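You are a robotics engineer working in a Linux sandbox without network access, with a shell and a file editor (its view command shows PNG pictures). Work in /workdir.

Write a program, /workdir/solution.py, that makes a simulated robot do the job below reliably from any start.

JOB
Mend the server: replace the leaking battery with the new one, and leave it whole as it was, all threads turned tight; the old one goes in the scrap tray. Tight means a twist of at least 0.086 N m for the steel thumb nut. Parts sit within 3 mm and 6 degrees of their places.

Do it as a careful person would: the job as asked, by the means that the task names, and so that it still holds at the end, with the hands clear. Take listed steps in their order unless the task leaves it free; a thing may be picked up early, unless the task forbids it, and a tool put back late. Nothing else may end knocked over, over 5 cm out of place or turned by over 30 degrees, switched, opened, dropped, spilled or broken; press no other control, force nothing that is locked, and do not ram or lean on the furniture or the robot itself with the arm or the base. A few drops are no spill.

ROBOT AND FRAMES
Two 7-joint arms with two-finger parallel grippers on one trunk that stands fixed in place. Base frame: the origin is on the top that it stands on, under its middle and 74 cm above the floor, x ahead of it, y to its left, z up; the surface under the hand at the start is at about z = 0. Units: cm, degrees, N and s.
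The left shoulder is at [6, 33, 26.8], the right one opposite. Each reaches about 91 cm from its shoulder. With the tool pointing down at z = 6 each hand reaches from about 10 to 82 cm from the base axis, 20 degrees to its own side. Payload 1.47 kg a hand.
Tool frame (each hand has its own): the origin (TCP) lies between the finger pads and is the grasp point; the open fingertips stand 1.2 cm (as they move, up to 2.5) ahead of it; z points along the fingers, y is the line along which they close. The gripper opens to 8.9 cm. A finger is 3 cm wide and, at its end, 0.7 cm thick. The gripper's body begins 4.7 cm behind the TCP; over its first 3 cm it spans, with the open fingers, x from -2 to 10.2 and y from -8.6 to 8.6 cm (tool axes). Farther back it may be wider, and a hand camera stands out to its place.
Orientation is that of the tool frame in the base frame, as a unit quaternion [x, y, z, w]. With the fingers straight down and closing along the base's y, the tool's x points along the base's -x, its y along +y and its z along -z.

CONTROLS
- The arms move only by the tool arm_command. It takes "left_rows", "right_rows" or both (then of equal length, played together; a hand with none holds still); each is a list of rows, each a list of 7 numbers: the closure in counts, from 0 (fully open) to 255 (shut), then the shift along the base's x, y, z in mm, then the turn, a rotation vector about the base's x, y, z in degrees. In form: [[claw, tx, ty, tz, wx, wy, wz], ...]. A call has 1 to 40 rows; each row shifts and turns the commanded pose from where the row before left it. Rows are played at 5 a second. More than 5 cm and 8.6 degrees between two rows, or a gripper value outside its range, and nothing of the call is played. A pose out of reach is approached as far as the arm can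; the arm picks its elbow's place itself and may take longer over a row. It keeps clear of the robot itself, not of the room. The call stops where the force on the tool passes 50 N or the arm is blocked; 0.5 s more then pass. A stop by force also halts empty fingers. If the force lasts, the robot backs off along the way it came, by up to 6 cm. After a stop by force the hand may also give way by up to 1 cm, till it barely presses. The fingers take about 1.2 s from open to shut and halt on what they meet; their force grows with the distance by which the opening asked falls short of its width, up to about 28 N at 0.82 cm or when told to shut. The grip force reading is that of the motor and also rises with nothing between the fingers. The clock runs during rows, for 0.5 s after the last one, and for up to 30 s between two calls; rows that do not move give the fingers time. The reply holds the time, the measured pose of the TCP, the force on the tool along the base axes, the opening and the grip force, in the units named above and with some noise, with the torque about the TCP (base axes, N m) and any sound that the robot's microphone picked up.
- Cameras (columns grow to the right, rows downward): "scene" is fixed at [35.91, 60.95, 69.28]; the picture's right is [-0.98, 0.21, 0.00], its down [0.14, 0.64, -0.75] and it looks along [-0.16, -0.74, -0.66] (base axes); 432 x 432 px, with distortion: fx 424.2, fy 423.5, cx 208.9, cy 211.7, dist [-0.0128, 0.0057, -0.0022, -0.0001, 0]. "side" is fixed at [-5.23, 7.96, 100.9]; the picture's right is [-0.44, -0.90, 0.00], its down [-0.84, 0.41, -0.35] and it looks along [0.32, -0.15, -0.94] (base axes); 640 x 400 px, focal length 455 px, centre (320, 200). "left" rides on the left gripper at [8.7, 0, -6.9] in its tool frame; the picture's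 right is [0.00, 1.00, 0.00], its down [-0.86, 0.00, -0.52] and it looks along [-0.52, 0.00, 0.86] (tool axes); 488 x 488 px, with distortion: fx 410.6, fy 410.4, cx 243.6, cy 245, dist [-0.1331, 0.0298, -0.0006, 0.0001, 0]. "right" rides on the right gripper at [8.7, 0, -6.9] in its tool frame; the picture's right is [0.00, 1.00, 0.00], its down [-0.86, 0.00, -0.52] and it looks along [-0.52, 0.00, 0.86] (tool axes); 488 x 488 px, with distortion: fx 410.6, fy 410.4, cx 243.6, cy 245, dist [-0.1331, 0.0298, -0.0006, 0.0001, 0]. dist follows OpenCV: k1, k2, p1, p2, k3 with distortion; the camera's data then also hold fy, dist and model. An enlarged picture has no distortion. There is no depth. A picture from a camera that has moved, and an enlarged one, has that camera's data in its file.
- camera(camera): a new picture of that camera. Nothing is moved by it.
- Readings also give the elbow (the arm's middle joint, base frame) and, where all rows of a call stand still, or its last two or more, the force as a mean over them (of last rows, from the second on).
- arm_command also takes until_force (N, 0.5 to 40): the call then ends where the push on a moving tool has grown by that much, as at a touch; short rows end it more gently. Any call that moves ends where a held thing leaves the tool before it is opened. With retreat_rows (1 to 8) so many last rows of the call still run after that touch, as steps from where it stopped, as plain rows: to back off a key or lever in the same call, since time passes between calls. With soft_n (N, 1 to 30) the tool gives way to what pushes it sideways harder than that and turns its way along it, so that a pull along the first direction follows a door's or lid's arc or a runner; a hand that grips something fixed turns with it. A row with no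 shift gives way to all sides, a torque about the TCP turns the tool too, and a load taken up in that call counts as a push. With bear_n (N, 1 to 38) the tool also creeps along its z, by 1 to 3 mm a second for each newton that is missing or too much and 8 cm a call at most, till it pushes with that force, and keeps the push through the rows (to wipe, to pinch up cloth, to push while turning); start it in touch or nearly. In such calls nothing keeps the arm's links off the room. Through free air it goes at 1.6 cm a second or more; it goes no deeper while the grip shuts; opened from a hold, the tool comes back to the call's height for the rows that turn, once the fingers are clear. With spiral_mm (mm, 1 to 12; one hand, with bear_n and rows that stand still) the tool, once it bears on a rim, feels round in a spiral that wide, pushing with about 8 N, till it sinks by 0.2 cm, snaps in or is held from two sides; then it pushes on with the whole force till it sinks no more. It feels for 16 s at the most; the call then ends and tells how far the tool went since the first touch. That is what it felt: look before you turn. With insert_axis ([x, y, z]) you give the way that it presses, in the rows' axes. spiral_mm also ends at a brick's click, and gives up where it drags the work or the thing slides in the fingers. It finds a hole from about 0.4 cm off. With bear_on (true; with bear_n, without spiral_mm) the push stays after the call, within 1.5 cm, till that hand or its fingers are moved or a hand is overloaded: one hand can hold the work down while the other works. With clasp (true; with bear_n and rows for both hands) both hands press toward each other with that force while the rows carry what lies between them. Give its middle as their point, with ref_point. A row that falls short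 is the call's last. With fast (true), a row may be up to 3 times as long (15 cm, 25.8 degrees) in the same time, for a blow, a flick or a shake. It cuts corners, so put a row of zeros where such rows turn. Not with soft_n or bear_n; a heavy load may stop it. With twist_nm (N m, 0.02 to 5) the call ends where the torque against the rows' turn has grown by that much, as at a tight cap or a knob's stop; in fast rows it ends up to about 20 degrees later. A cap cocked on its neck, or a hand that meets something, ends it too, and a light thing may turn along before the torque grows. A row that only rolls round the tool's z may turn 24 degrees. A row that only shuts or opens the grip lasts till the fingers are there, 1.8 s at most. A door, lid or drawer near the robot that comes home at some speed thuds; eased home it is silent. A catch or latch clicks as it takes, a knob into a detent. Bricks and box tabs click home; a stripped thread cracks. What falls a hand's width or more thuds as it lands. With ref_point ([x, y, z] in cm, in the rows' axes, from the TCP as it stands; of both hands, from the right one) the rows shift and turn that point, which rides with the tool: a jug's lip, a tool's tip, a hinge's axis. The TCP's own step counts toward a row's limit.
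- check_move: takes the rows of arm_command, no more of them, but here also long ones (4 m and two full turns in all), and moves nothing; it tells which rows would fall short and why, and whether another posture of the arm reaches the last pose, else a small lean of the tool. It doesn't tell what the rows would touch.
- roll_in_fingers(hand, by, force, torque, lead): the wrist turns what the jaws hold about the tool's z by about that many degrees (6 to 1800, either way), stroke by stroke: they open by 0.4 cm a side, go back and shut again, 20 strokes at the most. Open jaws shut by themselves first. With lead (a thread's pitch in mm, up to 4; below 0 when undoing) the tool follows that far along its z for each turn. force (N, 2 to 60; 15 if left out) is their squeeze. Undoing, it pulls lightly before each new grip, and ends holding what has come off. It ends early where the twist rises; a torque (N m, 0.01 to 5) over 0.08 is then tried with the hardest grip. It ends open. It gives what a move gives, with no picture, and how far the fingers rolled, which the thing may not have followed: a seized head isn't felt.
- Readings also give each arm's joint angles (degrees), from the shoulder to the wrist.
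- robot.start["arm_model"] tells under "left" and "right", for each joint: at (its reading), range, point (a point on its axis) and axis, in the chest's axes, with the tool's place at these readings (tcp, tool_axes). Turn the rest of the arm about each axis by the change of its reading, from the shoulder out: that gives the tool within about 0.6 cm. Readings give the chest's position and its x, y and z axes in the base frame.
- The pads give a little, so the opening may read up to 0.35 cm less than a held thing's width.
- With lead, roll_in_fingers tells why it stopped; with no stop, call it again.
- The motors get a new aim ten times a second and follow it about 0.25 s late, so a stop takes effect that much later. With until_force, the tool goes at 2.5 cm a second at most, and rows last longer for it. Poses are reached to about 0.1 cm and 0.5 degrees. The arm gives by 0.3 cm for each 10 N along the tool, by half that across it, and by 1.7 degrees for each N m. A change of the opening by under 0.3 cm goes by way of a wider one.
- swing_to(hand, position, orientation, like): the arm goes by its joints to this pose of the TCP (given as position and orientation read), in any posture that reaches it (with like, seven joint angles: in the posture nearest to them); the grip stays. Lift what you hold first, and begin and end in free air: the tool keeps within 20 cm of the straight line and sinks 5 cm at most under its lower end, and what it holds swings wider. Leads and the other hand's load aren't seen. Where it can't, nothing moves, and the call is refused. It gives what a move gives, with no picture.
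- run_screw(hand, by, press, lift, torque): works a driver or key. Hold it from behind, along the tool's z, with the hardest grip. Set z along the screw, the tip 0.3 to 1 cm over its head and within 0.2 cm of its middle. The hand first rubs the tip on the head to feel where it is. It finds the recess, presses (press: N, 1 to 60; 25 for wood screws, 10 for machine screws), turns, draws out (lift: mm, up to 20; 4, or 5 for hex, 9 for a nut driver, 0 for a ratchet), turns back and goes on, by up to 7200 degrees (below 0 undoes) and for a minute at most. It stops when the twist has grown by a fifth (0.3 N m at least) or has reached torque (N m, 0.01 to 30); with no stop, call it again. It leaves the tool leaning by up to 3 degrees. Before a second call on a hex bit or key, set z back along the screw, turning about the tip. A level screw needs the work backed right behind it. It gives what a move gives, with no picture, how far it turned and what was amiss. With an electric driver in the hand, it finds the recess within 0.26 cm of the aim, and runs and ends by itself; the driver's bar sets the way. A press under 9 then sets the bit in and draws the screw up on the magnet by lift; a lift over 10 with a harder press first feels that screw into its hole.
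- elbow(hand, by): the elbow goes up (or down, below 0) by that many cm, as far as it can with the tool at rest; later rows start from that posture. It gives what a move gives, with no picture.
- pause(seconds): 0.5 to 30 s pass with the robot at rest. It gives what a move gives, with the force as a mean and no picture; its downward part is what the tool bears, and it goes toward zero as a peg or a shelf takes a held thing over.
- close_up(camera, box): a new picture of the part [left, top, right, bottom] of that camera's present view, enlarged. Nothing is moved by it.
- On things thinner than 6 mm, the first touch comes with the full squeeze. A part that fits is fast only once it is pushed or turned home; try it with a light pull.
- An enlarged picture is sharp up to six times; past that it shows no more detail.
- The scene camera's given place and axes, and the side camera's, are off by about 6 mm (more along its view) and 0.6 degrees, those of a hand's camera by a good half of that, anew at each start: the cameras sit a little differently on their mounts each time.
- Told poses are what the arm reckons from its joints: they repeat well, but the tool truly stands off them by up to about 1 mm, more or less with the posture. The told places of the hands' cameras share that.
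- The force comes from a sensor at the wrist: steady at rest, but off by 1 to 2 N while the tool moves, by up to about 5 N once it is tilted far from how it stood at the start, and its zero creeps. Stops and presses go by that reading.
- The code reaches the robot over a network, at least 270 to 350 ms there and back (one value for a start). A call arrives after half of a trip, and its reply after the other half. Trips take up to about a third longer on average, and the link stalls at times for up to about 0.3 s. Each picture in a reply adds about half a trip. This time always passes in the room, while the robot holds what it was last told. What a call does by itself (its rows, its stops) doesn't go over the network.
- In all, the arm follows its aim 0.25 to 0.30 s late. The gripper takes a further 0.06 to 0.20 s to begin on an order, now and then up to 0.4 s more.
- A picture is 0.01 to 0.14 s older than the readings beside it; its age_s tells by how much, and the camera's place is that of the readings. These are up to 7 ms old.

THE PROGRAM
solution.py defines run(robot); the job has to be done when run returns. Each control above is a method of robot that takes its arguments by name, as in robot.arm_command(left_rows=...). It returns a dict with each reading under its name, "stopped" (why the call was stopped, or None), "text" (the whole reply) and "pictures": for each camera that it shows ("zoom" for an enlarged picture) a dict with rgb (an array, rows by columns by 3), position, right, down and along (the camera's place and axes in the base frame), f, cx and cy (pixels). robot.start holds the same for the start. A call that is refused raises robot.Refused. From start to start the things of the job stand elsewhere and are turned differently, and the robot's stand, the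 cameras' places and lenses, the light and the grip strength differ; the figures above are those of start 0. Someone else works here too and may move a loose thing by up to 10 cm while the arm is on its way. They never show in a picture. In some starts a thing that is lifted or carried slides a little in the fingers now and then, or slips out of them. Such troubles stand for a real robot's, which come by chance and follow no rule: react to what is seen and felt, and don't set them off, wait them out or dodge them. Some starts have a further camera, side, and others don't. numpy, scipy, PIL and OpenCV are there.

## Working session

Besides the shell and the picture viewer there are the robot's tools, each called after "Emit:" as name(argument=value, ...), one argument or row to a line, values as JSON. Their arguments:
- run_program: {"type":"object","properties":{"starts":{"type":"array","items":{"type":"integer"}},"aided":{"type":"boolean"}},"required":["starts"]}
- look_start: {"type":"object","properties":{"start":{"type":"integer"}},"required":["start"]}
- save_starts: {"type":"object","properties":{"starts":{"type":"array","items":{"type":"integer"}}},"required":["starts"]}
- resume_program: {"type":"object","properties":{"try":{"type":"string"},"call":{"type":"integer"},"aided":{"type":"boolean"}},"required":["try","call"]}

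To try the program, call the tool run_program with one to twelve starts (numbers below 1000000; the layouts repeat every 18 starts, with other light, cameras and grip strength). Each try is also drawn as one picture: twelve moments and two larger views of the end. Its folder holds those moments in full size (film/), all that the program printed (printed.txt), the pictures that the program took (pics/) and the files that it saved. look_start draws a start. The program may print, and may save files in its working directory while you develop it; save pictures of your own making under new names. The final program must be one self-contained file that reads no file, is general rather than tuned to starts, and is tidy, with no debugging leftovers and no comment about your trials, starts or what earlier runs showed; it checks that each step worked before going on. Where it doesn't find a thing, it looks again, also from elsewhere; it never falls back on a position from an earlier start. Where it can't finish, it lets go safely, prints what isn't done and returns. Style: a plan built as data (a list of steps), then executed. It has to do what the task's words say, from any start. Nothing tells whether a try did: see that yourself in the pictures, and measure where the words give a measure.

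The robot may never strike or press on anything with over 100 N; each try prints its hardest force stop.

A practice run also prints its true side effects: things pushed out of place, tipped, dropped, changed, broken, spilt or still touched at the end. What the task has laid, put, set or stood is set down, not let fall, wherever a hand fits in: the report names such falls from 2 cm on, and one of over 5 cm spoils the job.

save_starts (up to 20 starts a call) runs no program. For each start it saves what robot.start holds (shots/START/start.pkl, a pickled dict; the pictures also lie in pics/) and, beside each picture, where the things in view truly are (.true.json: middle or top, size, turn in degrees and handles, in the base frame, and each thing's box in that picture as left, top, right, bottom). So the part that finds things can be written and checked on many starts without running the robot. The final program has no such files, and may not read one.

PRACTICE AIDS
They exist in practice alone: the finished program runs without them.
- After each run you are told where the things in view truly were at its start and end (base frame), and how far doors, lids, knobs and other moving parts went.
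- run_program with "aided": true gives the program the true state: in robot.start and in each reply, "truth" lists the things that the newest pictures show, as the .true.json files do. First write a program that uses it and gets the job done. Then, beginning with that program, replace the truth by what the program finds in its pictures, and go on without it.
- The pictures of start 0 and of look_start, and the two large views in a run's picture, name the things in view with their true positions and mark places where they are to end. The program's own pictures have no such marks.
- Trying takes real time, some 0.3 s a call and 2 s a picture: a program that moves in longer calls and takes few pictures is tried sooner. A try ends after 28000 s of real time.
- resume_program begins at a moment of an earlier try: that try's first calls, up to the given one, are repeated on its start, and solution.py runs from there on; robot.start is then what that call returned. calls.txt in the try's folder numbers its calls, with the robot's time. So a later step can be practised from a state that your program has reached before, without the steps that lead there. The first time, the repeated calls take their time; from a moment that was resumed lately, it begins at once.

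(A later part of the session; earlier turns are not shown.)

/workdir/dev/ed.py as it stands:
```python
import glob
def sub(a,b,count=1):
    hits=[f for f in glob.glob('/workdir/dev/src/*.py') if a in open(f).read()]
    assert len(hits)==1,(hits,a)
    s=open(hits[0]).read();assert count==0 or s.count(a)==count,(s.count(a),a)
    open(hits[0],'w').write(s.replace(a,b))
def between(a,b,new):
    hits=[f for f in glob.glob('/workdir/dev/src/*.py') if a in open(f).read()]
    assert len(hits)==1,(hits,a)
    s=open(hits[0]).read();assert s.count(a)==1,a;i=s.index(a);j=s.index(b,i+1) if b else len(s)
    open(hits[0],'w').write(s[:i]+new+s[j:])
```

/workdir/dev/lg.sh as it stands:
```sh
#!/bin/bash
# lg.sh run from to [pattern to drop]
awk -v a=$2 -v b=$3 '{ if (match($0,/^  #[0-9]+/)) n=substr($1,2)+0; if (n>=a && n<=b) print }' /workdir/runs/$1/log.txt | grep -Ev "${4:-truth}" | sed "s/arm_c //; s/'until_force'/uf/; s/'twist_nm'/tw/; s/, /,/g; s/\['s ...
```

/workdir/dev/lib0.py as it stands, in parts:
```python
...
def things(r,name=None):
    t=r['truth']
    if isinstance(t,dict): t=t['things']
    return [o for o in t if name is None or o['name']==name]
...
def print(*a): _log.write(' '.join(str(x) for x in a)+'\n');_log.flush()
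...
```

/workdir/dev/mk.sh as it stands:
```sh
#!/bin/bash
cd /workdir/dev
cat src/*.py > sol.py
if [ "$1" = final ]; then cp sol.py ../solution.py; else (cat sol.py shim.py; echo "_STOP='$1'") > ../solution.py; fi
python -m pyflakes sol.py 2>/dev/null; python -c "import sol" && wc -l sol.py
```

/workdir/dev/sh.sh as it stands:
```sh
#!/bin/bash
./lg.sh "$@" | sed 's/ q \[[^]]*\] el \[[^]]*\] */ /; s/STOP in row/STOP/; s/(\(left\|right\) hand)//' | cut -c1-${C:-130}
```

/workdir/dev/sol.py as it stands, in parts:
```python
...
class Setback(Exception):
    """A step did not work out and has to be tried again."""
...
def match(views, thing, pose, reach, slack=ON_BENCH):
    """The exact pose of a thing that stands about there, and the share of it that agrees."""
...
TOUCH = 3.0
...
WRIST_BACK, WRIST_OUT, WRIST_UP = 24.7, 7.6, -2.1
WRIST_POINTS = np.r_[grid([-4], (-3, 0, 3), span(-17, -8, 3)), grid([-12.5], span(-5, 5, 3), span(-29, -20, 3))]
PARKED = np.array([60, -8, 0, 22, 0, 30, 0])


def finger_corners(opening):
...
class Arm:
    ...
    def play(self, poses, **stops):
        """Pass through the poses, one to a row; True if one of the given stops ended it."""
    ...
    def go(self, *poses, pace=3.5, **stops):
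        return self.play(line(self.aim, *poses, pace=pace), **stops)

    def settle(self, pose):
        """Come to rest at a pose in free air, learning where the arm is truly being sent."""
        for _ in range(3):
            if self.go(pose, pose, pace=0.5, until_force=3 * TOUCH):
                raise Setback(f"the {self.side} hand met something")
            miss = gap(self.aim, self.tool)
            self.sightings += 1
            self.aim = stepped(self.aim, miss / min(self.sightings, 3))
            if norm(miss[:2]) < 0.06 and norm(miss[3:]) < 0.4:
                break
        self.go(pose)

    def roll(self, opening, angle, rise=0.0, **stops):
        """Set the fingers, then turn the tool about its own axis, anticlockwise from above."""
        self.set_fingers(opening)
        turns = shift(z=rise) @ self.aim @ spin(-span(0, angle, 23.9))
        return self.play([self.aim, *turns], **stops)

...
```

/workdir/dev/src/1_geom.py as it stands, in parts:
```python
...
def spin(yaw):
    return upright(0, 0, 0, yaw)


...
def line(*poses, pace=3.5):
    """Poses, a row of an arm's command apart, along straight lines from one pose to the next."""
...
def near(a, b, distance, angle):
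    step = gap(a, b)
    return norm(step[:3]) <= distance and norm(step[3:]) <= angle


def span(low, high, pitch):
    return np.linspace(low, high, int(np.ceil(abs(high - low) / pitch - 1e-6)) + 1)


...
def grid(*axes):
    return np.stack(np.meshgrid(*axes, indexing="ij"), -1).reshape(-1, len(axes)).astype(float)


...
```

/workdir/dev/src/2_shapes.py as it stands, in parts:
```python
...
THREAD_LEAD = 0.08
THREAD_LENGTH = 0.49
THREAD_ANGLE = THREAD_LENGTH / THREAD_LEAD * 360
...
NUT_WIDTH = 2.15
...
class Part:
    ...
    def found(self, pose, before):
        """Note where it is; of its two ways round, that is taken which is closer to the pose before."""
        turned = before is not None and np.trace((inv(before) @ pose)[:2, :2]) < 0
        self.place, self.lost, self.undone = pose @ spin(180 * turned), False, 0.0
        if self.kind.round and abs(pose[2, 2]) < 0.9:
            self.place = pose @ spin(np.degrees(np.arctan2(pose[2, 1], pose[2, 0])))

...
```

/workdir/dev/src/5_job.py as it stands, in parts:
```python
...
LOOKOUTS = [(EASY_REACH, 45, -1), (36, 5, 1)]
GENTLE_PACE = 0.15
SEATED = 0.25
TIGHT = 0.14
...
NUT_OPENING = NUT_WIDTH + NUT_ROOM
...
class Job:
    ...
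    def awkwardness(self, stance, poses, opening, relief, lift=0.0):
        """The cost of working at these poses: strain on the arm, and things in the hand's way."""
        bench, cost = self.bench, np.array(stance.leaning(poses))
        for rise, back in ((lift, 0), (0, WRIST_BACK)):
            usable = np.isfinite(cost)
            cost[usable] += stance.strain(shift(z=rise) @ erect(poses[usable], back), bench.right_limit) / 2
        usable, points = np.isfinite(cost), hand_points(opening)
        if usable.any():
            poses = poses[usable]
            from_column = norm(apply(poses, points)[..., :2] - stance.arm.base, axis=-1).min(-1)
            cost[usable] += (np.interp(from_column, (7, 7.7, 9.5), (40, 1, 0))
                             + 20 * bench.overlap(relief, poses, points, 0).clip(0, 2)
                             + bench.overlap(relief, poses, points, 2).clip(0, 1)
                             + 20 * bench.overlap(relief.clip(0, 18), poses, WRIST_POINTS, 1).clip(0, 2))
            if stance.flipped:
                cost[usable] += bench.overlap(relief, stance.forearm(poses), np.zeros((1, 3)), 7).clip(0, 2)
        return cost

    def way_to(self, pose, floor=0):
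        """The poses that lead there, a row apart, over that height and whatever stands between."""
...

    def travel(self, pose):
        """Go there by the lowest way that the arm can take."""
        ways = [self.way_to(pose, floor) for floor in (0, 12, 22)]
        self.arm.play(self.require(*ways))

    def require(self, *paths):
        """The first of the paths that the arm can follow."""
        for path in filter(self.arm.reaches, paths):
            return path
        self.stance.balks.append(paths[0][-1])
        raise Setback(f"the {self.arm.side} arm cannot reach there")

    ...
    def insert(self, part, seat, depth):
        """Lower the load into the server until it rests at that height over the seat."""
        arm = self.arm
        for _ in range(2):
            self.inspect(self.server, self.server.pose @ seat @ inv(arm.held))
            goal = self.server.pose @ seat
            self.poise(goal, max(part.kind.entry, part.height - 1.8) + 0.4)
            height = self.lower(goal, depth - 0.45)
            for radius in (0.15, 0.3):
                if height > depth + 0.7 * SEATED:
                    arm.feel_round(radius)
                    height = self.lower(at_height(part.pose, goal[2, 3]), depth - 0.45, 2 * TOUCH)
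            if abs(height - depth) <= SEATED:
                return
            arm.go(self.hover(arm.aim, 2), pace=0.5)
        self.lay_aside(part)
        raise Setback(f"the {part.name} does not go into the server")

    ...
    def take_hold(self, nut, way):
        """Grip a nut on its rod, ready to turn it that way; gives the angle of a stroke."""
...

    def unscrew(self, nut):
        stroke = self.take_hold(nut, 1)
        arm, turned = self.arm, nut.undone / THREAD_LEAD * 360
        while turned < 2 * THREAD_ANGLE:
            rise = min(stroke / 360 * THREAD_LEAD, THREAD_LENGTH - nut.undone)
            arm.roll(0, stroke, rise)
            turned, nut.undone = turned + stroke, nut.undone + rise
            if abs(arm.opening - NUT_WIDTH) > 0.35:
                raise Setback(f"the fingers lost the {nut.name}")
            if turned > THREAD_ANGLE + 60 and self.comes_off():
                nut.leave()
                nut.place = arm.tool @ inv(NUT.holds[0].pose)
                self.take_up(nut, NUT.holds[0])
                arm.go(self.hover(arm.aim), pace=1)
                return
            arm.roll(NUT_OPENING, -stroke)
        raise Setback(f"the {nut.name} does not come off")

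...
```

```bash
cd /workdir/dev; W=200 ./sh.sh 028_start65 546 562 'sightings|colour_share|truth|9.0\}'| cut -c1-125; python - <<'E'
from ed import *
sub("""WRIST_POINTS = np.r_[grid([-4], (-3, 0, 3), span(-17, -8, 3)), grid([-12.5], span(-5, 5, 3), span(-29, -20, 3))]
""","""WRIST_POINTS = np.r_[grid([-4], (-3, 0, 3), span(-17, -8, 3)),
                     grid([-12.5], span(-5, 5, 3), span(-29, -20, 3)),
                     grid([-11], (-9, 9), span(-29, -20, 3))]
""")
sub("poses, WRIST_POINTS, 1).clip(0, 2))","poses, WRIST_POINTS, 2).clip(0, 2))")
between("    def travel(self, pose):","    def require(",'''    def travel(self, pose):
        """Go there by the lowest way that the arm can take, feeling the way down among the things."""
        arm = self.arm
        path = self.require(*(self.way_to(pose, floor) for floor in (0, 12, 22)))
        heights = np.array([arm.aim, *path])[:, 2, 3]
        brink = np.flatnonzero(heights > min(heights.max(), AMONG_THINGS) - 0.5)[-1]
        arm.play(path[:brink])
        arm.feel_along(path[brink:])

''')
sub("""            if self.go(pose, pose, pace=0.5, until_force=3 * TOUCH):
                raise Setback(f"the {self.side} hand met something")
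""","""            self.feel_along(line(self.aim, pose, pose, pace=0.5))
""")
sub("""    def settle(self, pose):""",'''    def feel_along(self, poses):
        """Pass slowly through poses at which nothing should be in the way."""
        if self.play(poses, until_force=3 * TOUCH):
            raise Setback(f"the {self.side} hand met something")

    def settle(self, pose):''')
sub("GENTLE_PACE = 0.15\n","AMONG_THINGS = 14.0\nGENTLE_PACE = 0.15\n")
between("    def unscrew(self, nut):","            if abs(arm.opening - NUT_WIDTH)",'''    def unscrew(self, nut):
        """Turn a nut off its rod. One that has fallen onto the rod binds, unless first turned in."""
        stroke = self.take_hold(nut, 1)
        arm, lead = self.arm, stroke / 360 * THREAD_LEAD
        if nut.undone >= THREAD_LENGTH:
            arm.roll(NUT_OPENING, stroke)
            arm.roll(0, -stroke, -lead)
            nut.undone -= lead
        turned = nut.undone / THREAD_LEAD * 360
        while turned < 2 * THREAD_ANGLE:
            before, nut.undone = nut.undone, min(nut.undone + lead, THREAD_LENGTH)
            if arm.roll(0, stroke, nut.undone - before, twist_nm=TIGHT if before else 1.0):
                raise Setback(f"the {nut.name} binds")
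            turned += stroke
''')
sub("""        self.place, self.lost, self.undone = pose @ spin(180 * turned), False, 0.0
""","""        self.place, self.lost, self.undone = pose @ spin(180 * turned), False, 0.0
        self.examined = self.examined and near(self.place, before, np.inf, 45)
""")
E
./mk.sh ""; grep -n "def line" -A16 src/1_geom.py; grep -h "twist_nm\|Tz" ../runs/028_start55/log.txt | sed -n '45,75p' | grep -o "Tz [-0-9.]*" | tr '\n' ' '
```

```text
  #546 CHECK right hand would fall short: row 8 (row 8: the arm would meet the robot's body; short by 1.2 cm and 0.0 degrees;
 > insert left nut <-5.50 0.00 7.80 y171.8 t0.0,0.0> 0.49
 > inspect server <21.92 -30.79 10.70 y122.7 T180.0>
  #550 t994 r 8  <25.25 -28.62 17.89 y122.6 T179.7> w 2.08 F [0.1,0.3,-0.9] Tz -0.01 
 = fit v551 P40 <21.55 -36.31 0.00 y-94.1 t0.0,0.0> -> (<21.47 -36.30 0.00 y-94.0 t-0.0,-0.0> 0.77) 
 > poise <21.85 -30.82 7.81 y77.8 t-0.0,-0.0> 1.30
  #553 t997 r 6  <21.80 -30.78 14.85 y122.6 T179.7> w 2.08 F [0.1,0.1,-0.9] Tz 0.0 
 = HOLD left nut <-0.04 0.00 2.88 y45.0 T180.0> change [0. 0. 0. 0. 0. 0.] None
  #557 t1002 r 1  <21.79 -30.80 12.01 y122.6 T179.7> w 2.08 F [0.0,0.0,-0.7] Tz 0.0 
  #558 t1004 r 9 {uf: 3.0} <21.79 -30.78 11.33 y122.6 T179.6> w 2.08 F [-0.6,1.8,-0.7] Tz -0.01 STOP 7 : the force on the too
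 = lower <21.85 -30.82 7.81 y77.8 t-0.0,-0.0> 0.04 -> 0.65 
  #560 t1006 r 8 {tw: 0.12} <21.83 -30.76 11.36 y72.8 T179.8> w 2.08 F [0.2,0.1,-1.1] Tz -0.01 
  #561 t1009 r 9 {uf: 2.5} <21.77 -30.78 11.98 y72.8 T179.8> w 2.08 F [-0.1,0.1,-1.1] Tz -0.01 
 = choose left nut -> 0.96 rightF G2.1E <32.00 -24.30 0.00 y90.0 t0.0,0.0> True (1.1s)
 > set_down left nut <32.00 -24.30 0.00 y90.0 t0.0,0.0>
 > poise <32.00 -24.30 0.00 y90.0 t0.0,0.0> 2.20
1994 sol.py
73:def line(*poses, pace=3.5):
74-    """Poses, a row of an arm's command apart, along straight lines from one pose to the next."""
75-    path = []
76-    for start, end in zip(poses, poses[1:]):
77-        step = gap(start, end)
78-        count = int(max(norm(step[:3]) / pace, norm(step[3:]) / 8.2)) + 1
79-        path += [stepped(start, step * (i + 1) / count) for i in range(count)]
80-    return path
81-
82-
83-def near(a, b, distance, angle):
84-    step = gap(a, b)
85-    return norm(step[:3]) <= distance and norm(step[3:]) <= angle
86-
87-
88-def span(low, high, pitch):
89-    return np.linspace(low, high, int(np.ceil(abs(high - low) / pitch - 1e-6)) + 1)
Tz -0.01 Tz 0.0 Tz -0.01 Tz 0.02 Tz 0.0 Tz 0.01 Tz 0.0 Tz 0.01 Tz 0.0 Tz 0.0 Tz 0.0 Tz 0.01 Tz 0.02 Tz 0.01 Tz 0.01 Tz 0.0 Tz 0.0 Tz 0.02 Tz 0.0 Tz 0.0 Tz 0.01 Tz 0.01 Tz 0.0 Tz 0.01 Tz 0.01 Tz 0.01 Tz 0.01 Tz 0.01 Tz 0.01 Tz 0.0 Tz -0.01 
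```

```bash
cd /workdir/dev; python - <<'E'
from ed import *
sub("height > depth + 0.7 * SEATED","height > depth + SEATED / 2")
E
./mk.sh ""; cp -r src old/src_032
```

```text
1994 sol.py
```

Emit:
run_program(
  starts=[72,73,74,75,76,77,78,81,82,84,88,89],
  aided=true,
)

```text
start 72: the program ran to its end; ended at 1236 s after 646 calls; force stops 0; side effects: none; picture: runs/032_start72/film.png
truly, at the start (base frame, cm): server base middle [16.5, -2.4, 4.4], turned -122.0 degrees; new battery middle [34.8, -3.1, 1.0], turned 162.0 degrees; main board middle [16.5, -2.4, 4.9], turned -122.0 degrees; server cover middle [16.5, -2.4, 5.7], turned -122.0 degrees; steel thumb nut middle [19.4, 2.3, 8.5], turned -122.0 degrees; steel thumb nut middle [13.6, -7.1, 8.5], turned -122.0 degrees; leaking battery middle [16.5, -2.4, 2.0], turned -122.0 degrees; scrap tray top [27.5, -28.9, 0.3], turned -9.0 degrees; box file middle [64.5, -60.0, 18.0], turned -90.0 degrees; server leaflet middle [60.4, 0.4, 13.3], turned -95.0 degrees; scrap tray middle [27.5, -28.9, 1.5], turned -9.0 degrees; coffee mug middle [47.0, 37.0, 4.8], turned 168.0 degrees
truly, at the end (base frame, cm): server base middle [16.2, -2.2, 4.4], turned -122.0 degrees; new battery middle [16.2, -2.1, 2.0], turned -122.0 degrees; main board middle [16.2, -2.2, 4.9], turned -122.0 degrees; server cover middle [16.3, -2.3, 5.7], turned -122.0 degrees; steel thumb nut middle [19.2, 2.4, 8.5], turned 87.0 degrees; steel thumb nut middle [13.3, -6.9, 8.5], turned 95.0 degrees; leaking battery middle [27.4, -29.0, 1.4], turned -8.0 degrees; scrap tray top [27.5, -28.9, 0.3], turned -9.0 degrees; server leaflet middle [60.4, 0.4, 13.3], turned -95.0 degrees
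The server is mended.
setbacks: [] cpu 24 wall 1467

start 73: the program ran to its end; ended at 1387 s after 705 calls; force stops 0; side effects: none; picture: runs/032_start73/film.png
truly, at the start (base frame, cm): server base middle [30.1, 20.5, 4.4], turned -127.0 degrees; new battery middle [18.3, 11.0, 1.0], turned -60.0 degrees; main board middle [30.1, 20.5, 4.9], turned -127.0 degrees; server cover middle [30.1, 20.5, 5.7], turned -127.0 degrees; steel thumb nut middle [33.4, 24.9, 8.5], turned -127.0 degrees; steel thumb nut middle [26.8, 16.1, 8.5], turned -127.0 degrees; scrap tray top [16.5, -12.4, 0.3], turned 36.0 degrees; coffee mug middle [47.1, 57.0, 4.8], turned 168.0 degrees; server leaflet middle [54.8, 25.2, 13.3], turned -89.0 degrees; scrap tray middle [16.5, -12.4, 1.5], turned 36.0 degrees; pen pot middle [71.5, 58.0, 4.9], turned -90.0 degrees
truly, at the end (base frame, cm): server base middle [30.4, 21.1, 4.4], turned -126.0 degrees; main board middle [30.4, 21.2, 4.9], turned -126.0 degrees; server cover middle [30.4, 21.1, 5.7], turned -127.0 degrees; steel thumb nut middle [33.7, 25.5, 8.5], turned 88.0 degrees; steel thumb nut middle [27.1, 16.7, 8.5], turned 68.0 degrees; leaking battery middle [16.4, -12.4, 1.4], turned 33.0 degrees; scrap tray top [16.5, -12.4, 0.3], turned 36.0 degrees; server leaflet middle [54.8, 25.2, 13.3], turned -89.0 degrees; scrap tray middle [16.5, -12.4, 1.5], turned 36.0 degrees
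The server is mended.
setbacks: ['#296 the new battery is not where it was'] cpu 34 wall 1583

start 74: the program ran to its end; ended at 1453 s after 743 calls; force stops 0; side effects: none; picture: runs/032_start74/film.png
truly, at the start (base frame, cm): server base middle [17.4, 11.0, 4.4], turned -142.0 degrees; new battery middle [30.2, 9.6, 1.0], turned -100.0 degrees; main board middle [17.4, 11.0, 4.9], turned -142.0 degrees; server cover middle [17.4, 11.0, 5.7], turned -142.0 degrees; steel thumb nut middle [21.8, 14.4, 8.5], turned -142.0 degrees; steel thumb nut middle [13.1, 7.6, 8.5], turned -142.0 degrees; leaking battery middle [17.4, 11.0, 2.0], turned -142.0 degrees; scrap tray top [21.4, -26.1, 0.3], turned 31.0 degrees; server leaflet middle [56.4, -4.8, 13.3], turned -83.0 degrees; coffee mug middle [47.1, 47.0, 4.8], turned 168.0 degrees
truly, at the end (base frame, cm): server base middle [16.6, 11.0, 4.4], turned -142.0 degrees; new battery middle [16.6, 11.1, 2.0], turned -142.0 degrees; main board middle [16.6, 11.1, 4.9], turned -142.0 degrees; drive board middle [16.6, 11.1, 6.8], turned -142.0 degrees; server cover middle [16.6, 11.1, 5.7], turned -142.0 degrees; steel thumb nut middle [21.0, 14.4, 8.5], turned 67.0 degrees; steel thumb nut middle [12.3, 7.7, 8.5], turned -139.0 degrees; leaking battery middle [22.4, -25.6, 1.4], turned -152.0 degrees; scrap tray top [21.4, -26.1, 0.3], turned 31.0 degrees; server leaflet middle [56.4, -4.8, 13.3], turned -83.0 degrees; scrap tray middle [21.4, -26.1, 1.5], turned 31.0 degrees
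The server is mended.
setbacks: ['#346 the leaking battery is not where it was'] cpu 36 wall 1772

start 75: the program ran to its end; ended at 1264 s after 659 calls; force stops 0; side effects: none; picture: runs/032_start75/film.png
truly, at the start (base frame, cm): server base middle [31.1, 16.3, 4.4], turned -110.0 degrees; new battery middle [29.2, 1.0, 1.0], turned -53.0 degrees; main board middle [31.1, 16.3, 4.9], turned -110.0 degrees; server cover middle [31.1, 16.3, 5.7], turned -110.0 degrees; steel thumb nut middle [33.0, 21.5, 8.5], turned -110.0 degrees; steel thumb nut middle [29.3, 11.1, 8.5], turned -110.0 degrees; leaking battery middle [31.1, 16.3, 2.0], turned -110.0 degrees; scrap tray top [24.9, -24.7, 0.3], turned 21.0 degrees; coffee mug middle [47.1, 47.0, 4.8], turned 168.0 degrees; pen pot middle [71.5, 48.0, 4.9], turned -90.0 degrees; server leaflet middle [62.5, -0.3, 13.3], turned -91.0 degrees; scrap tray middle [24.9, -24.7, 1.5], turned 21.0 degrees
truly, at the end (base frame, cm): server base middle [31.7, 16.7, 4.4], turned -111.0 degrees; new battery middle [31.7, 16.7, 2.0], turned -111.0 degrees; main board middle [31.8, 16.7, 4.9], turned -111.0 degrees; server cover middle [31.7, 16.7, 5.7], turned -111.0 degrees; steel thumb nut middle [33.7, 21.9, 8.5], turned 48.0 degrees; steel thumb nut middle [29.7, 11.6, 8.5], turned 101.0 degrees; server leaflet middle [62.5, -0.3, 13.3], turned -91.0 degrees; scrap tray middle [24.9, -24.7, 1.5], turned 21.0 degrees
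The server is mended.
setbacks: [] cpu 24 wall 1484

start 76: the program ran to its end; ended at 1676 s after 864 calls; force stops 0; side effects: none; picture: runs/032_start76/film.png
truly, at the start (base frame, cm): server base middle [26.2, -25.9, 4.4], turned -73.0 degrees; new battery middle [9.4, -18.7, 1.0], turned 9.0 degrees; server cover middle [26.2, -25.9, 5.7], turned -73.0 degrees; steel thumb nut middle [24.6, -20.6, 8.5], turned -73.0 degrees; steel thumb nut middle [27.8, -31.2, 8.5], turned -73.0 degrees; server leaflet middle [52.1, -25.7, 13.3], turned -106.0 degrees; coffee mug middle [42.1, 22.0, 4.8], turned 168.0 degrees; box file middle [59.5, -75.0, 18.0], turned -90.0 degrees; scrap tray middle [16.5, -48.8, 1.5], turned -6.0 degrees; pen pot middle [66.5, 23.0, 4.9], turned -90.0 degrees
truly, at the end (base frame, cm): server base middle [26.0, -26.4, 4.4], turned -74.0 degrees; new battery middle [26.0, -26.5, 2.0], turned -75.0 degrees; server cover middle [26.0, -26.5, 5.7], turned -75.0 degrees; steel thumb nut middle [24.6, -21.1, 8.5], turned 127.0 degrees; steel thumb nut middle [27.5, -31.7, 8.5], turned 141.0 degrees; leaking battery middle [16.8, -48.6, 1.4], turned -6.0 degrees; scrap tray top [16.5, -48.8, 0.3], turned -6.0 degrees; coffee mug middle [42.1, 22.0, 4.8], turned 168.0 degrees; server leaflet middle [52.1, -25.7, 13.3], turned -106.0 degrees
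The server is mended.
setbacks: ['#224 the drive board slipped out of the fingers', '#445 the right arm cannot reach there', '#450 the right arm cannot reach there'] cpu 84 wall 1946

start 77: the program ran to its end; ended at 1464 s after 743 calls; force stops 0; side effects: none; picture: runs/032_start77/film.png
truly, at the start (base frame, cm): new battery middle [16.1, -8.8, 1.0], turned -55.0 degrees; server cover middle [11.2, 13.3, 5.7], turned -120.0 degrees; steel thumb nut middle [14.0, 18.0, 8.5], turned -120.0 degrees; steel thumb nut middle [8.5, 8.5, 8.5], turned -120.0 degrees; scrap tray top [29.5, 15.4, 0.3], turned 135.0 degrees; coffee mug middle [47.0, 52.0, 4.8], turned 168.0 degrees; server leaflet middle [60.9, 3.2, 13.3], turned -89.0 degrees; scrap tray middle [29.5, 15.4, 1.5], turned 135.0 degrees; pen pot middle [71.5, 53.0, 4.9], turned -90.0 degrees
truly, at the end (base frame, cm): server base middle [11.2, 13.3, 4.4], turned -119.0 degrees; new battery middle [11.2, 13.3, 2.0], turned -119.0 degrees; battery clamp middle [11.2, 13.3, 2.4], turned -119.0 degrees; main board middle [11.2, 13.4, 4.9], turned -119.0 degrees; drive board middle [18.6, 9.0, 1.4], turned -122.0 degrees; server cover middle [34.0, 37.3, 4.7], turned -30.0 degrees; steel thumb nut middle [20.4, 7.0, 0.8], turned 4.0 degrees; steel thumb nut middle [16.0, -4.6, 0.7], turned 149.0 degrees; leaking battery middle [29.3, 15.4, 1.4], turned -45.0 degrees; scrap tray top [29.5, 15.4, 0.3], turned 135.0 degrees; scrap tray middle [29.5, 15.4, 1.5], turned 135.0 degrees; server leaflet middle [60.9, 3.2, 13.3], turned -89.0 degrees
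Stopped: the left arm cannot reach there. Not done: put back the drive board; put back the cover; screw the left nut on tight; screw the right nut on tight; take the hands clear.
setbacks: ['#467 the main board slipped out of the fingers', '#559 the drive board slipped out of the fingers', '#608 the right hand met something', '#622 the hand met something on its way to the left nut', '#632 the left nut is not where it was', '#706 the left arm cannot reach there', '#717 the left arm cannot reach there', '#728 the left arm cannot reach there', '#739 the left arm cannot reach there'] cpu 130 wall 1633

start 78: the program ran to its end; ended at 1718 s after 887 calls; force stops 0; side effects: none; picture: runs/032_start78/film.png
truly, at the start (base frame, cm): server base middle [31.3, 13.9, 4.4], turned -50.0 degrees; new battery middle [12.0, 6.1, 1.0], turned -144.0 degrees; server cover middle [31.3, 13.9, 5.7], turned -50.0 degrees; steel thumb nut middle [27.8, 18.1, 8.5], turned -50.0 degrees; steel thumb nut middle [34.9, 9.8, 8.5], turned -50.0 degrees; scrap tray top [22.0, -24.1, 0.3], turned -26.0 degrees; server leaflet middle [52.5, 3.2, 13.3], turned -84.0 degrees
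truly, at the end (base frame, cm): server base middle [30.8, 14.8, 4.4], turned -52.0 degrees; new battery middle [30.8, 14.8, 2.0], turned -51.0 degrees; server cover middle [30.8, 14.9, 5.7], turned -52.0 degrees; steel thumb nut middle [27.4, 19.1, 8.5], turned 84.0 degrees; steel thumb nut middle [34.2, 10.5, 8.5], turned 157.0 degrees; leaking battery middle [22.0, -24.2, 1.4], turned -26.0 degrees; scrap tray top [22.0, -24.1, 0.3], turned -26.0 degrees; server leaflet middle [52.5, 3.2, 13.3], turned -84.0 degrees; scrap tray middle [22.0, -24.1, 1.5], turned -26.0 degrees
The server is mended.
setbacks: ['#424 the views of the new battery do not agree', '#467 the new battery is not where it was'] cpu 70 wall 1966

start 81: the program ran to its end; ended at 1357 s after 691 calls; force stops 0; side effects: none; picture: runs/032_start81/film.png
truly, at the start (base frame, cm): server base middle [31.7, 22.6, 4.4], turned -78.0 degrees; new battery middle [21.7, 9.7, 1.0], turned 83.0 degrees; main board middle [31.7, 22.6, 4.9], turned -78.0 degrees; server cover middle [31.7, 22.6, 5.7], turned -78.0 degrees; steel thumb nut middle [30.6, 28.0, 8.5], turned -78.0 degrees; steel thumb nut middle [32.8, 17.2, 8.5], turned -78.0 degrees; scrap tray top [16.0, -15.5, 0.3], turned -37.0 degrees; coffee mug middle [47.1, 57.0, 4.8], turned 168.0 degrees; server leaflet middle [52.6, 15.7, 13.3], turned -96.0 degrees
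truly, at the end (base frame, cm): server base middle [31.0, 21.7, 4.4], turned -77.0 degrees; new battery middle [31.0, 21.7, 2.0], turned -77.0 degrees; main board middle [31.0, 21.7, 4.9], turned -77.0 degrees; server cover middle [31.0, 21.7, 5.7], turned -76.0 degrees; steel thumb nut middle [29.8, 27.1, 8.5], turned 130.0 degrees; steel thumb nut middle [32.3, 16.4, 8.5], turned -54.0 degrees; leaking battery middle [15.8, -15.7, 1.4], turned -36.0 degrees; scrap tray top [16.0, -15.5, 0.3], turned -37.0 degrees; server leaflet middle [52.6, 15.7, 13.3], turned -96.0 degrees; scrap tray middle [16.0, -15.5, 1.5], turned -37.0 degrees
The server is mended.
setbacks: [] cpu 24 wall 1608

start 82: the program ran to its end; ended at 1746 s after 888 calls; force stops 0; side effects: none; picture: runs/032_start82/film.png
truly, at the start (base frame, cm): server base middle [34.4, -20.3, 4.4], turned -11.0 degrees; new battery middle [28.4, -9.9, 1.0], turned 117.0 degrees; main board middle [34.4, -20.3, 4.9], turned -11.0 degrees; server cover middle [34.4, -20.3, 5.7], turned -11.0 degrees; steel thumb nut middle [29.0, -19.3, 8.5], turned -11.0 degrees; steel thumb nut middle [39.8, -21.3, 8.5], turned -11.0 degrees; leaking battery middle [34.4, -20.3, 2.0], turned -11.0 degrees; scrap tray top [24.8, -36.0, 0.3], turned -21.0 degrees; server leaflet middle [56.5, -16.8, 13.3], turned -94.0 degrees; scrap tray middle [24.8, -36.0, 1.5], turned -21.0 degrees; box file middle [64.5, -70.0, 18.0], turned -90.0 degrees
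truly, at the end (base frame, cm): server base middle [34.1, -20.5, 4.4], turned -12.0 degrees; new battery middle [34.1, -20.5, 2.0], turned -12.0 degrees; main board middle [34.1, -20.5, 4.9], turned -12.0 degrees; server cover middle [34.2, -20.5, 5.7], turned -12.0 degrees; steel thumb nut middle [28.7, -19.4, 8.5], turned 55.0 degrees; steel thumb nut middle [39.5, -21.6, 8.5], turned -78.0 degrees; leaking battery middle [25.0, -36.0, 1.4], turned -81.0 degrees; scrap tray top [24.8, -36.0, 0.3], turned -21.0 degrees; server leaflet middle [56.5, -16.8, 13.3], turned -94.0 degrees; coffee mug middle [47.0, 27.0, 4.8], turned 168.0 degrees
The server is mended.
setbacks: ['#214 the cover slipped out of the fingers', '#375 the leaking battery slipped out of the fingers', '#433 the scrap tray is not where it was', '#614 the cover is not where it was'] cpu 59 wall 1965

start 84: the program ran to its end; ended at 1434 s after 725 calls; force stops 0; side effects: none; picture: runs/032_start84/film.png
truly, at the start (base frame, cm): server base middle [12.3, -12.7, 4.4], turned -58.0 degrees; new battery middle [30.4, -22.6, 1.0], turned 76.0 degrees; server cover middle [12.3, -12.7, 5.7], turned -58.0 degrees; steel thumb nut middle [9.5, -8.0, 8.5], turned -58.0 degrees; steel thumb nut middle [15.2, -17.4, 8.5], turned -58.0 degrees; scrap tray top [23.3, -38.4, 0.3], turned -14.0 degrees; server leaflet middle [52.7, -17.2, 13.3], turned -107.0 degrees; scrap tray middle [23.3, -38.4, 1.5], turned -14.0 degrees
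truly, at the end (base frame, cm): server base middle [12.5, -12.5, 4.4], turned -54.0 degrees; new battery middle [12.5, -12.5, 2.0], turned -54.0 degrees; server cover middle [12.4, -12.5, 5.7], turned -54.0 degrees; steel thumb nut middle [9.2, -8.0, 8.5], turned 158.0 degrees; steel thumb nut middle [15.7, -16.9, 8.5], turned 148.0 degrees; leaking battery middle [23.3, -38.5, 1.4], turned -134.0 degrees; scrap tray top [23.3, -38.4, 0.3], turned -14.0 degrees; server leaflet middle [52.7, -17.2, 13.3], turned -107.0 degrees
The server is mended.
setbacks: [] cpu 28 wall 1691

start 88: the program ran to its end; ended at 1842 s after 1020 calls; force stops 0; side effects: none; picture: runs/032_start88/film.png
truly, at the start (base frame, cm): server base middle [16.7, 0.5, 4.4], turned -106.0 degrees; new battery middle [26.4, -10.0, 1.0], turned -95.0 degrees; server cover middle [16.7, 0.5, 5.7], turned -106.0 degrees; steel thumb nut middle [18.2, 5.8, 8.5], turned -106.0 degrees; steel thumb nut middle [15.2, -4.8, 8.5], turned -106.0 degrees; scrap tray top [24.4, -24.3, 0.3], turned -20.0 degrees; server leaflet middle [56.3, -12.2, 13.3], turned -99.0 degrees; scrap tray middle [24.4, -24.3, 1.5], turned -20.0 degrees; coffee mug middle [47.1, 42.0, 4.8], turned 168.0 degrees
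truly, at the end (base frame, cm): server base middle [16.9, 0.4, 4.4], turned -106.0 degrees; new battery middle [16.9, 0.3, 2.0], turned -105.0 degrees; server cover middle [16.8, 0.3, 5.7], turned -105.0 degrees; steel thumb nut middle [18.3, 5.7, 8.5], turned 112.0 degrees; steel thumb nut middle [15.4, -4.9, 8.5], turned 157.0 degrees; leaking battery middle [24.7, -24.4, 1.4], turned -19.0 degrees; scrap tray top [24.4, -24.3, 0.3], turned -20.0 degrees; server leaflet middle [56.3, -12.2, 13.3], turned -99.0 degrees; scrap tray middle [24.4, -24.3, 1.5], turned -20.0 degrees
The server is mended.
setbacks: ['#194 the cover slipped out of the fingers', '#444 the main board slipped out of the fingers', '#493 the main board slipped out of the fingers', '#703 the cover slipped out of the fingers', '#741 the cover is not where it was', '#903 the right nut is not where it was'] cpu 104 wall 2019

start 89: the program ran to its end; ended at 1310 s after 656 calls; force stops 0; side effects: none; picture: runs/032_start89/film.png
truly, at the start (base frame, cm): server base middle [24.7, 24.0, 4.4], turned -63.0 degrees; new battery middle [30.0, 3.0, 1.0], turned 116.0 degrees; server cover middle [24.7, 24.0, 5.7], turned -63.0 degrees; steel thumb nut middle [22.1, 28.9, 8.5], turned -63.0 degrees; steel thumb nut middle [27.2, 19.1, 8.5], turned -63.0 degrees; coffee mug middle [47.1, 57.0, 4.8], turned 168.0 degrees; server leaflet middle [61.4, 19.2, 13.3], turned -93.0 degrees; pen pot middle [71.5, 58.0, 4.9], turned -90.0 degrees; scrap tray middle [18.2, -14.8, 1.5], turned -36.0 degrees
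truly, at the end (base frame, cm): server base middle [24.8, 23.9, 4.4], turned -62.0 degrees; new battery middle [24.8, 23.9, 2.0], turned -62.0 degrees; battery clamp middle [24.8, 23.9, 2.4], turned -61.0 degrees; main board middle [24.8, 24.0, 4.9], turned -62.0 degrees; drive board middle [24.8, 23.9, 6.8], turned -61.0 degrees; server cover middle [15.3, 19.7, 3.5], turned -34.0 degrees; steel thumb nut middle [36.1, 31.9, 0.7], turned 92.0 degrees; steel thumb nut middle [38.1, 22.2, 0.7], turned -12.0 degrees; leaking battery middle [18.2, -15.1, 1.4], turned 144.0 degrees; scrap tray top [18.2, -14.8, 0.3], turned -36.0 degrees; server leaflet middle [61.4, 19.2, 13.3], turned -93.0 degrees; scrap tray middle [18.2, -14.8, 1.5], turned -36.0 degrees
Stopped: no arm can bring the cover to its place. Not done: put back the cover; screw the left nut on tight; screw the right nut on tight; take the hands clear.
setbacks: ['#504 the cover slipped out of the fingers', '#545 the left nut is not where it was', '#642 no arm can bring the cover to its place', '#644 no arm can bring the cover to its place', '#646 no arm can bring the cover to its place', '#648 no arm can bring the cover to its place', '#650 no arm can bring the cover to its place', '#652 no arm can bring the cover to its place'] cpu 131 wall 1463
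```

```bash
cd /workdir/dev; W=300 C=150 ./sh.sh 032_start89 494 506 'sightings|colour_share|truth|9.0\}' | sed 's/ F \[[^]]*\] Tz [-0-9.]*//'; awk '/SETBACK the cover slipped/{f=1} f' ../runs/032_start89/log.txt | grep "choose\|found\|set_down\|grasp" | head -24 | cut -c1-130
```

```text
  #494 t948 r 1  <24.79 23.83 11.95 y-61.6 T179.8> w 1.2 
  #495 t950 r 8 {uf: 6.0} <24.80 23.82 11.95 y-61.6 T179.8> w 1.2 STOP 4 : the force on the tool changed by as much as was a
 = lower <24.75 23.91 0.98 y-61.6 t0.0,-0.2> -0.45 6.00 -> 0.72 
  #496 t958 r 33 {'bear_n': 4.0} <24.78 23.78 11.93 y-61.5 T179.9> w 1.2 
  #497 t959 r 1  <24.78 23.78 11.93 y-61.5 T179.9> w 1.2 
  #498 t960 r 8 {uf: 6.0} <24.79 23.90 11.93 y-61.5 T179.8> w 1.2 STOP 4 : the force on the tool changed by as much as was as
 = lower <24.73 23.85 0.98 y-61.5 t0.1,-0.1> -0.45 6.00 -> 0.70 
  #499 t965 r 18  <24.83 23.83 20.39 y-61.5 T179.8> w 1.2 
 > inspect server <24.80 23.81 11.23 y-61.8 T180.0>
  #501 t968 r 10  <17.09 12.79 20.36 y-62.0 T179.8> w 1.2 
 = fit v502 P34 <24.77 23.87 0.00 y-61.8 t0.0,0.0> -> (<24.77 23.89 -0.02 y-61.3 t-0.0,-0.1> 0.56) 
 > poise <24.77 23.89 0.98 y-61.3 t-0.0,-0.1> 8.08
  #504 t972 r 10  <24.82 23.56 20.29 y-61.4 T179.8> w 0.0 STOP 10 : the held thing left the tool; the commanded pose is now t
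!! SETBACK the cover slipped out of the fingers
 > recover
  #505 t973 r 1  <24.77 23.57 20.32 y-61.3 T179.7> w 0.99 
  #506 t975 r 2  <24.75 23.60 23.58 y-61.3 T179.7> w 0.99 
 > find cover
 > views_round cover 27
 > adopt rightN
 > calibrate cover
 = found <18.14 23.56 4.31 y145.2 T99.4> -> None 
 = choose cover -> inf None None None False 
 = choose cover -> inf None None None False (3.0s)
 = choose left nut -> 61.90 rightN G2.1E <38.00 13.89 0.00 y180.0 t0.0,0.0> True (1.4s)
 = choose left nut -> 61.90 rightN G2.1E <38.00 13.89 0.00 y-90.0 t0.0,0.0> True (17.4s)
 = choose left nut -> 61.90 rightN G2.1E <38.00 13.89 0.00 y180.0 t0.0,0.0> True (1.4s)
 = choose left nut -> 29.39 rightN G2.1 <38.00 13.89 0.00 y120.0 t0.0,0.0> True (17.0s)
 = found <18.70 13.80 0.00 y-108.7 t0.0,0.0> -> None 
 = choose cover -> inf None None None False 
 = choose cover -> inf None None None False (2.7s)
 = choose left nut -> 64.20 rightN G2.1E <38.00 13.89 0.00 y-90.0 t0.0,0.0> True (1.4s)
 = choose left nut -> 32.18 leftN G2.1 <36.00 31.89 0.00 y180.0 t0.0,0.0> True (17.1s)
 > grasp left nut G2.1
 > set_down left nut <36.00 31.89 0.00 y180.0 t0.0,0.0>
 = found <36.07 31.80 0.00 y118.2 t0.0,0.0> -> None 
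 = choose cover -> inf None None None False 
 = choose cover -> inf None None None False (2.4s)
 = choose cover -> inf None None None False 
 = choose cover -> inf None None None False (2.4s)
 = choose cover -> inf None None None False 
 = choose cover -> inf None None None False (2.4s)
 = choose cover -> inf None None None False 
 = choose cover -> inf None None None False (2.3s)
 = choose cover -> inf None None None False 
```

View /workdir/runs/032_start89/film.png

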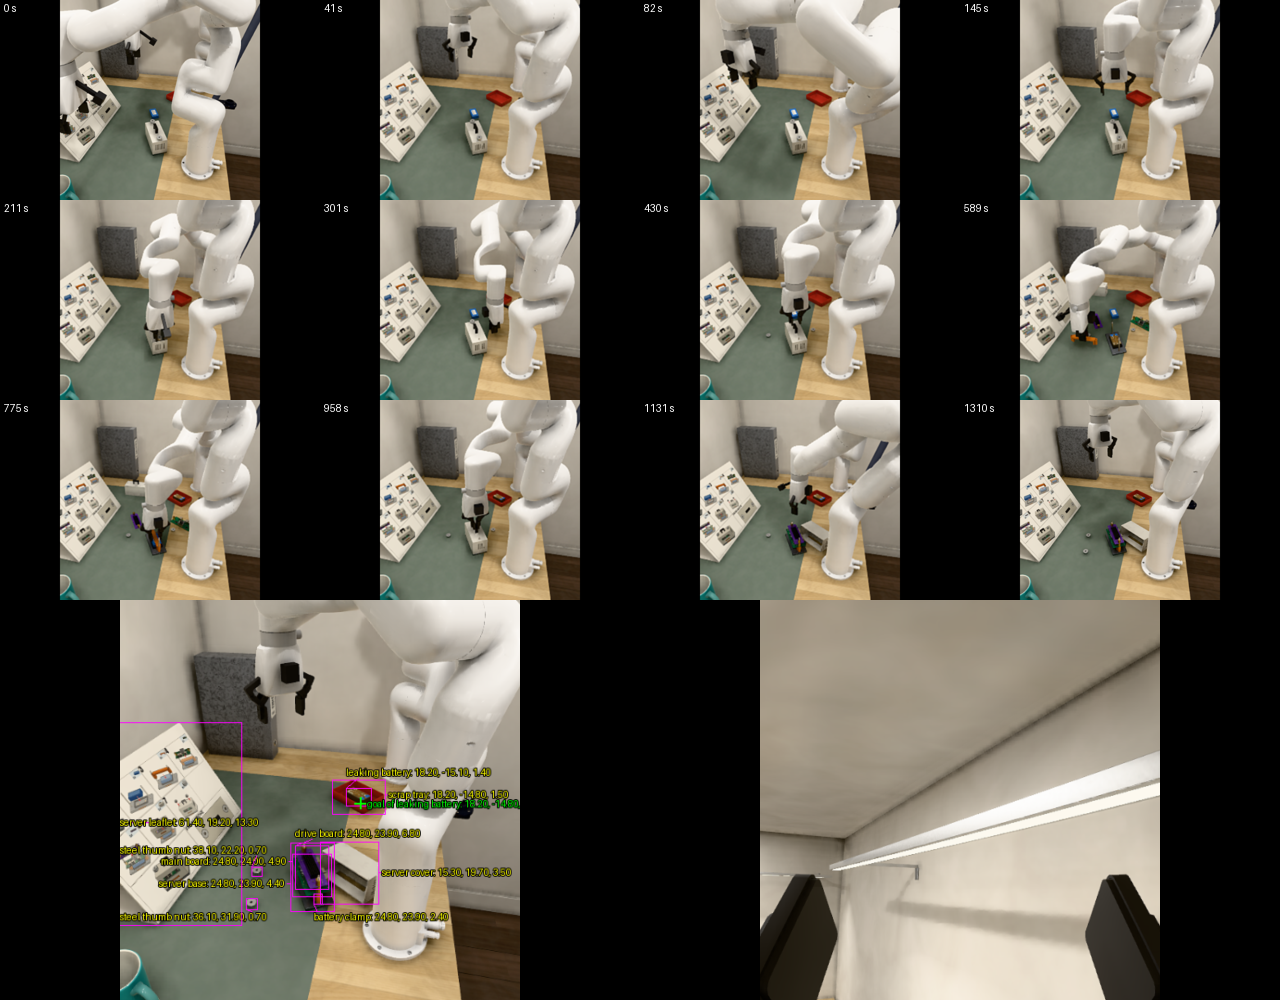

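```bash
cd /workdir/dev; awk '/SETBACK the drive board slipped/{f=1} f' ../runs/032_start77/log.txt | grep "choose\|found\|set_down\|grasp\|SETB\|CHECK" | grep -v "inf None" | head -26 | cut -c1-150; python - <<'E'
import glob,re,collections
C=collections.defaultdict(list)
for r in sorted(glob.glob('../runs/02[678]_*')+glob.glob('../runs/032_*')):
    cur=None
    for l in open(r+'/log.txt'):
        if l.startswith(' > insert'): cur=[r[8:]];C[re.match(r' > insert ([a-z ]*)',l)[1].replace('left ','').replace('right ','')].append(cur)
        elif l.startswith((' > set_down','== STEP','!!')): cur=None
        elif cur is not None and l.startswith(' = lower'): cur.append(float(l.split('->')[1].split()[0]))
for k,v in C.items(): print(k,sorted(collections.Counter(len(x)-1 for x in v).items()),[x for x in v if len(x)>4])
E
```

```text
!! SETBACK the drive board slipped out of the fingers
 = found <18.96 8.83 0.71 y54.8 T26.1> -> None 
 = choose drive board -> 72.57 leftF G2.2E <28.00 -6.65 0.00 y-60.0 t0.0,0.0> False (3.6s)
 = choose left nut -> 48.26 rightN G2.1E <24.00 27.35 0.00 y-120.0 t0.0,0.0> True (1.2s)
 = choose left nut -> 48.47 rightN G2.1E <22.00 27.35 0.00 y-90.0 t0.0,0.0> True (15.6s)
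 > grasp left nut G2.1E
!! SETBACK the right hand met something
 = choose drive board -> 72.57 leftF G2.2E <28.00 -6.65 0.00 y-60.0 t0.0,0.0> False (3.7s)
 = choose left nut -> 53.75 rightN G2.1E <24.00 27.35 0.00 y-120.0 t0.0,0.0> True (1.2s)
 = choose left nut -> 53.96 rightN G2.1E <22.00 27.35 0.00 y-90.0 t0.0,0.0> True (14.4s)
 > grasp left nut G2.1E
!! SETBACK the hand met something on its way to the left nut
 = choose drive board -> 72.57 leftF G2.2E <28.00 -6.65 0.00 y-60.0 t0.0,0.0> False (3.2s)
 = choose left nut -> 57.82 leftN G2.1E <30.00 -0.65 0.00 y90.0 t0.0,0.0> True (1.1s)
 = choose left nut -> 57.82 leftN G2.1E <30.00 -0.65 0.00 y90.0 t0.0,0.0> True (13.2s)
!! SETBACK the left nut is not where it was
 = found <20.62 6.94 0.22 y-35.9 T18.4> -> None 
 = choose drive board -> 72.77 leftF G2.2E <28.00 -6.65 0.00 y-60.0 t0.0,0.0> False (3.2s)
 = choose right nut -> 3.43 leftN G2.1E <16.00 -4.65 0.00 y60.0 t0.0,0.0> True (1.1s)
 > grasp right nut G2.1E
 > set_down right nut <16.00 -4.65 0.00 y60.0 t0.0,0.0>
 = choose drive board -> 72.77 leftF G2.2E <28.00 -6.65 0.00 y-60.0 t0.0,0.0> False (3.2s)
 > grasp drive board G2.2
  #706 CHECK left hand would fall short: row 3 (row 3: the arm would meet the robot's body; short by 1.5 cm and 0.0 degrees; another posture of the ar
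!! SETBACK the left arm cannot reach there
 = choose drive board -> 78.60 leftF G2.2E <28.00 -6.65 0.00 y-60.0 t0.0,0.0> False (3.4s)
new battery  [(0, 2), (1, 14), (2, 27), (3, 1)] []
battery clamp  [(1, 21), (2, 21)] []
main board  [(0, 4), (1, 24), (2, 18)] []
drive board  [(0, 1), (1, 17), (2, 23)] []
cover  [(0, 1), (1, 16), (2, 16), (3, 7), (6, 1)] [['027_start67', 4.49, 1.18, 1.02, 4.59, 1.21, 0.03]]
nut  [(0, 4), (1, 54), (2, 24), (3, 2)] []
```

```bash
cd /workdir/dev; python - <<'E'
from PIL import Image
im=Image.open('../runs/032_start77/film.png');im.crop((100,600,1180,1000)).save('../view/a.png')
E
```

```text
(no output)
```

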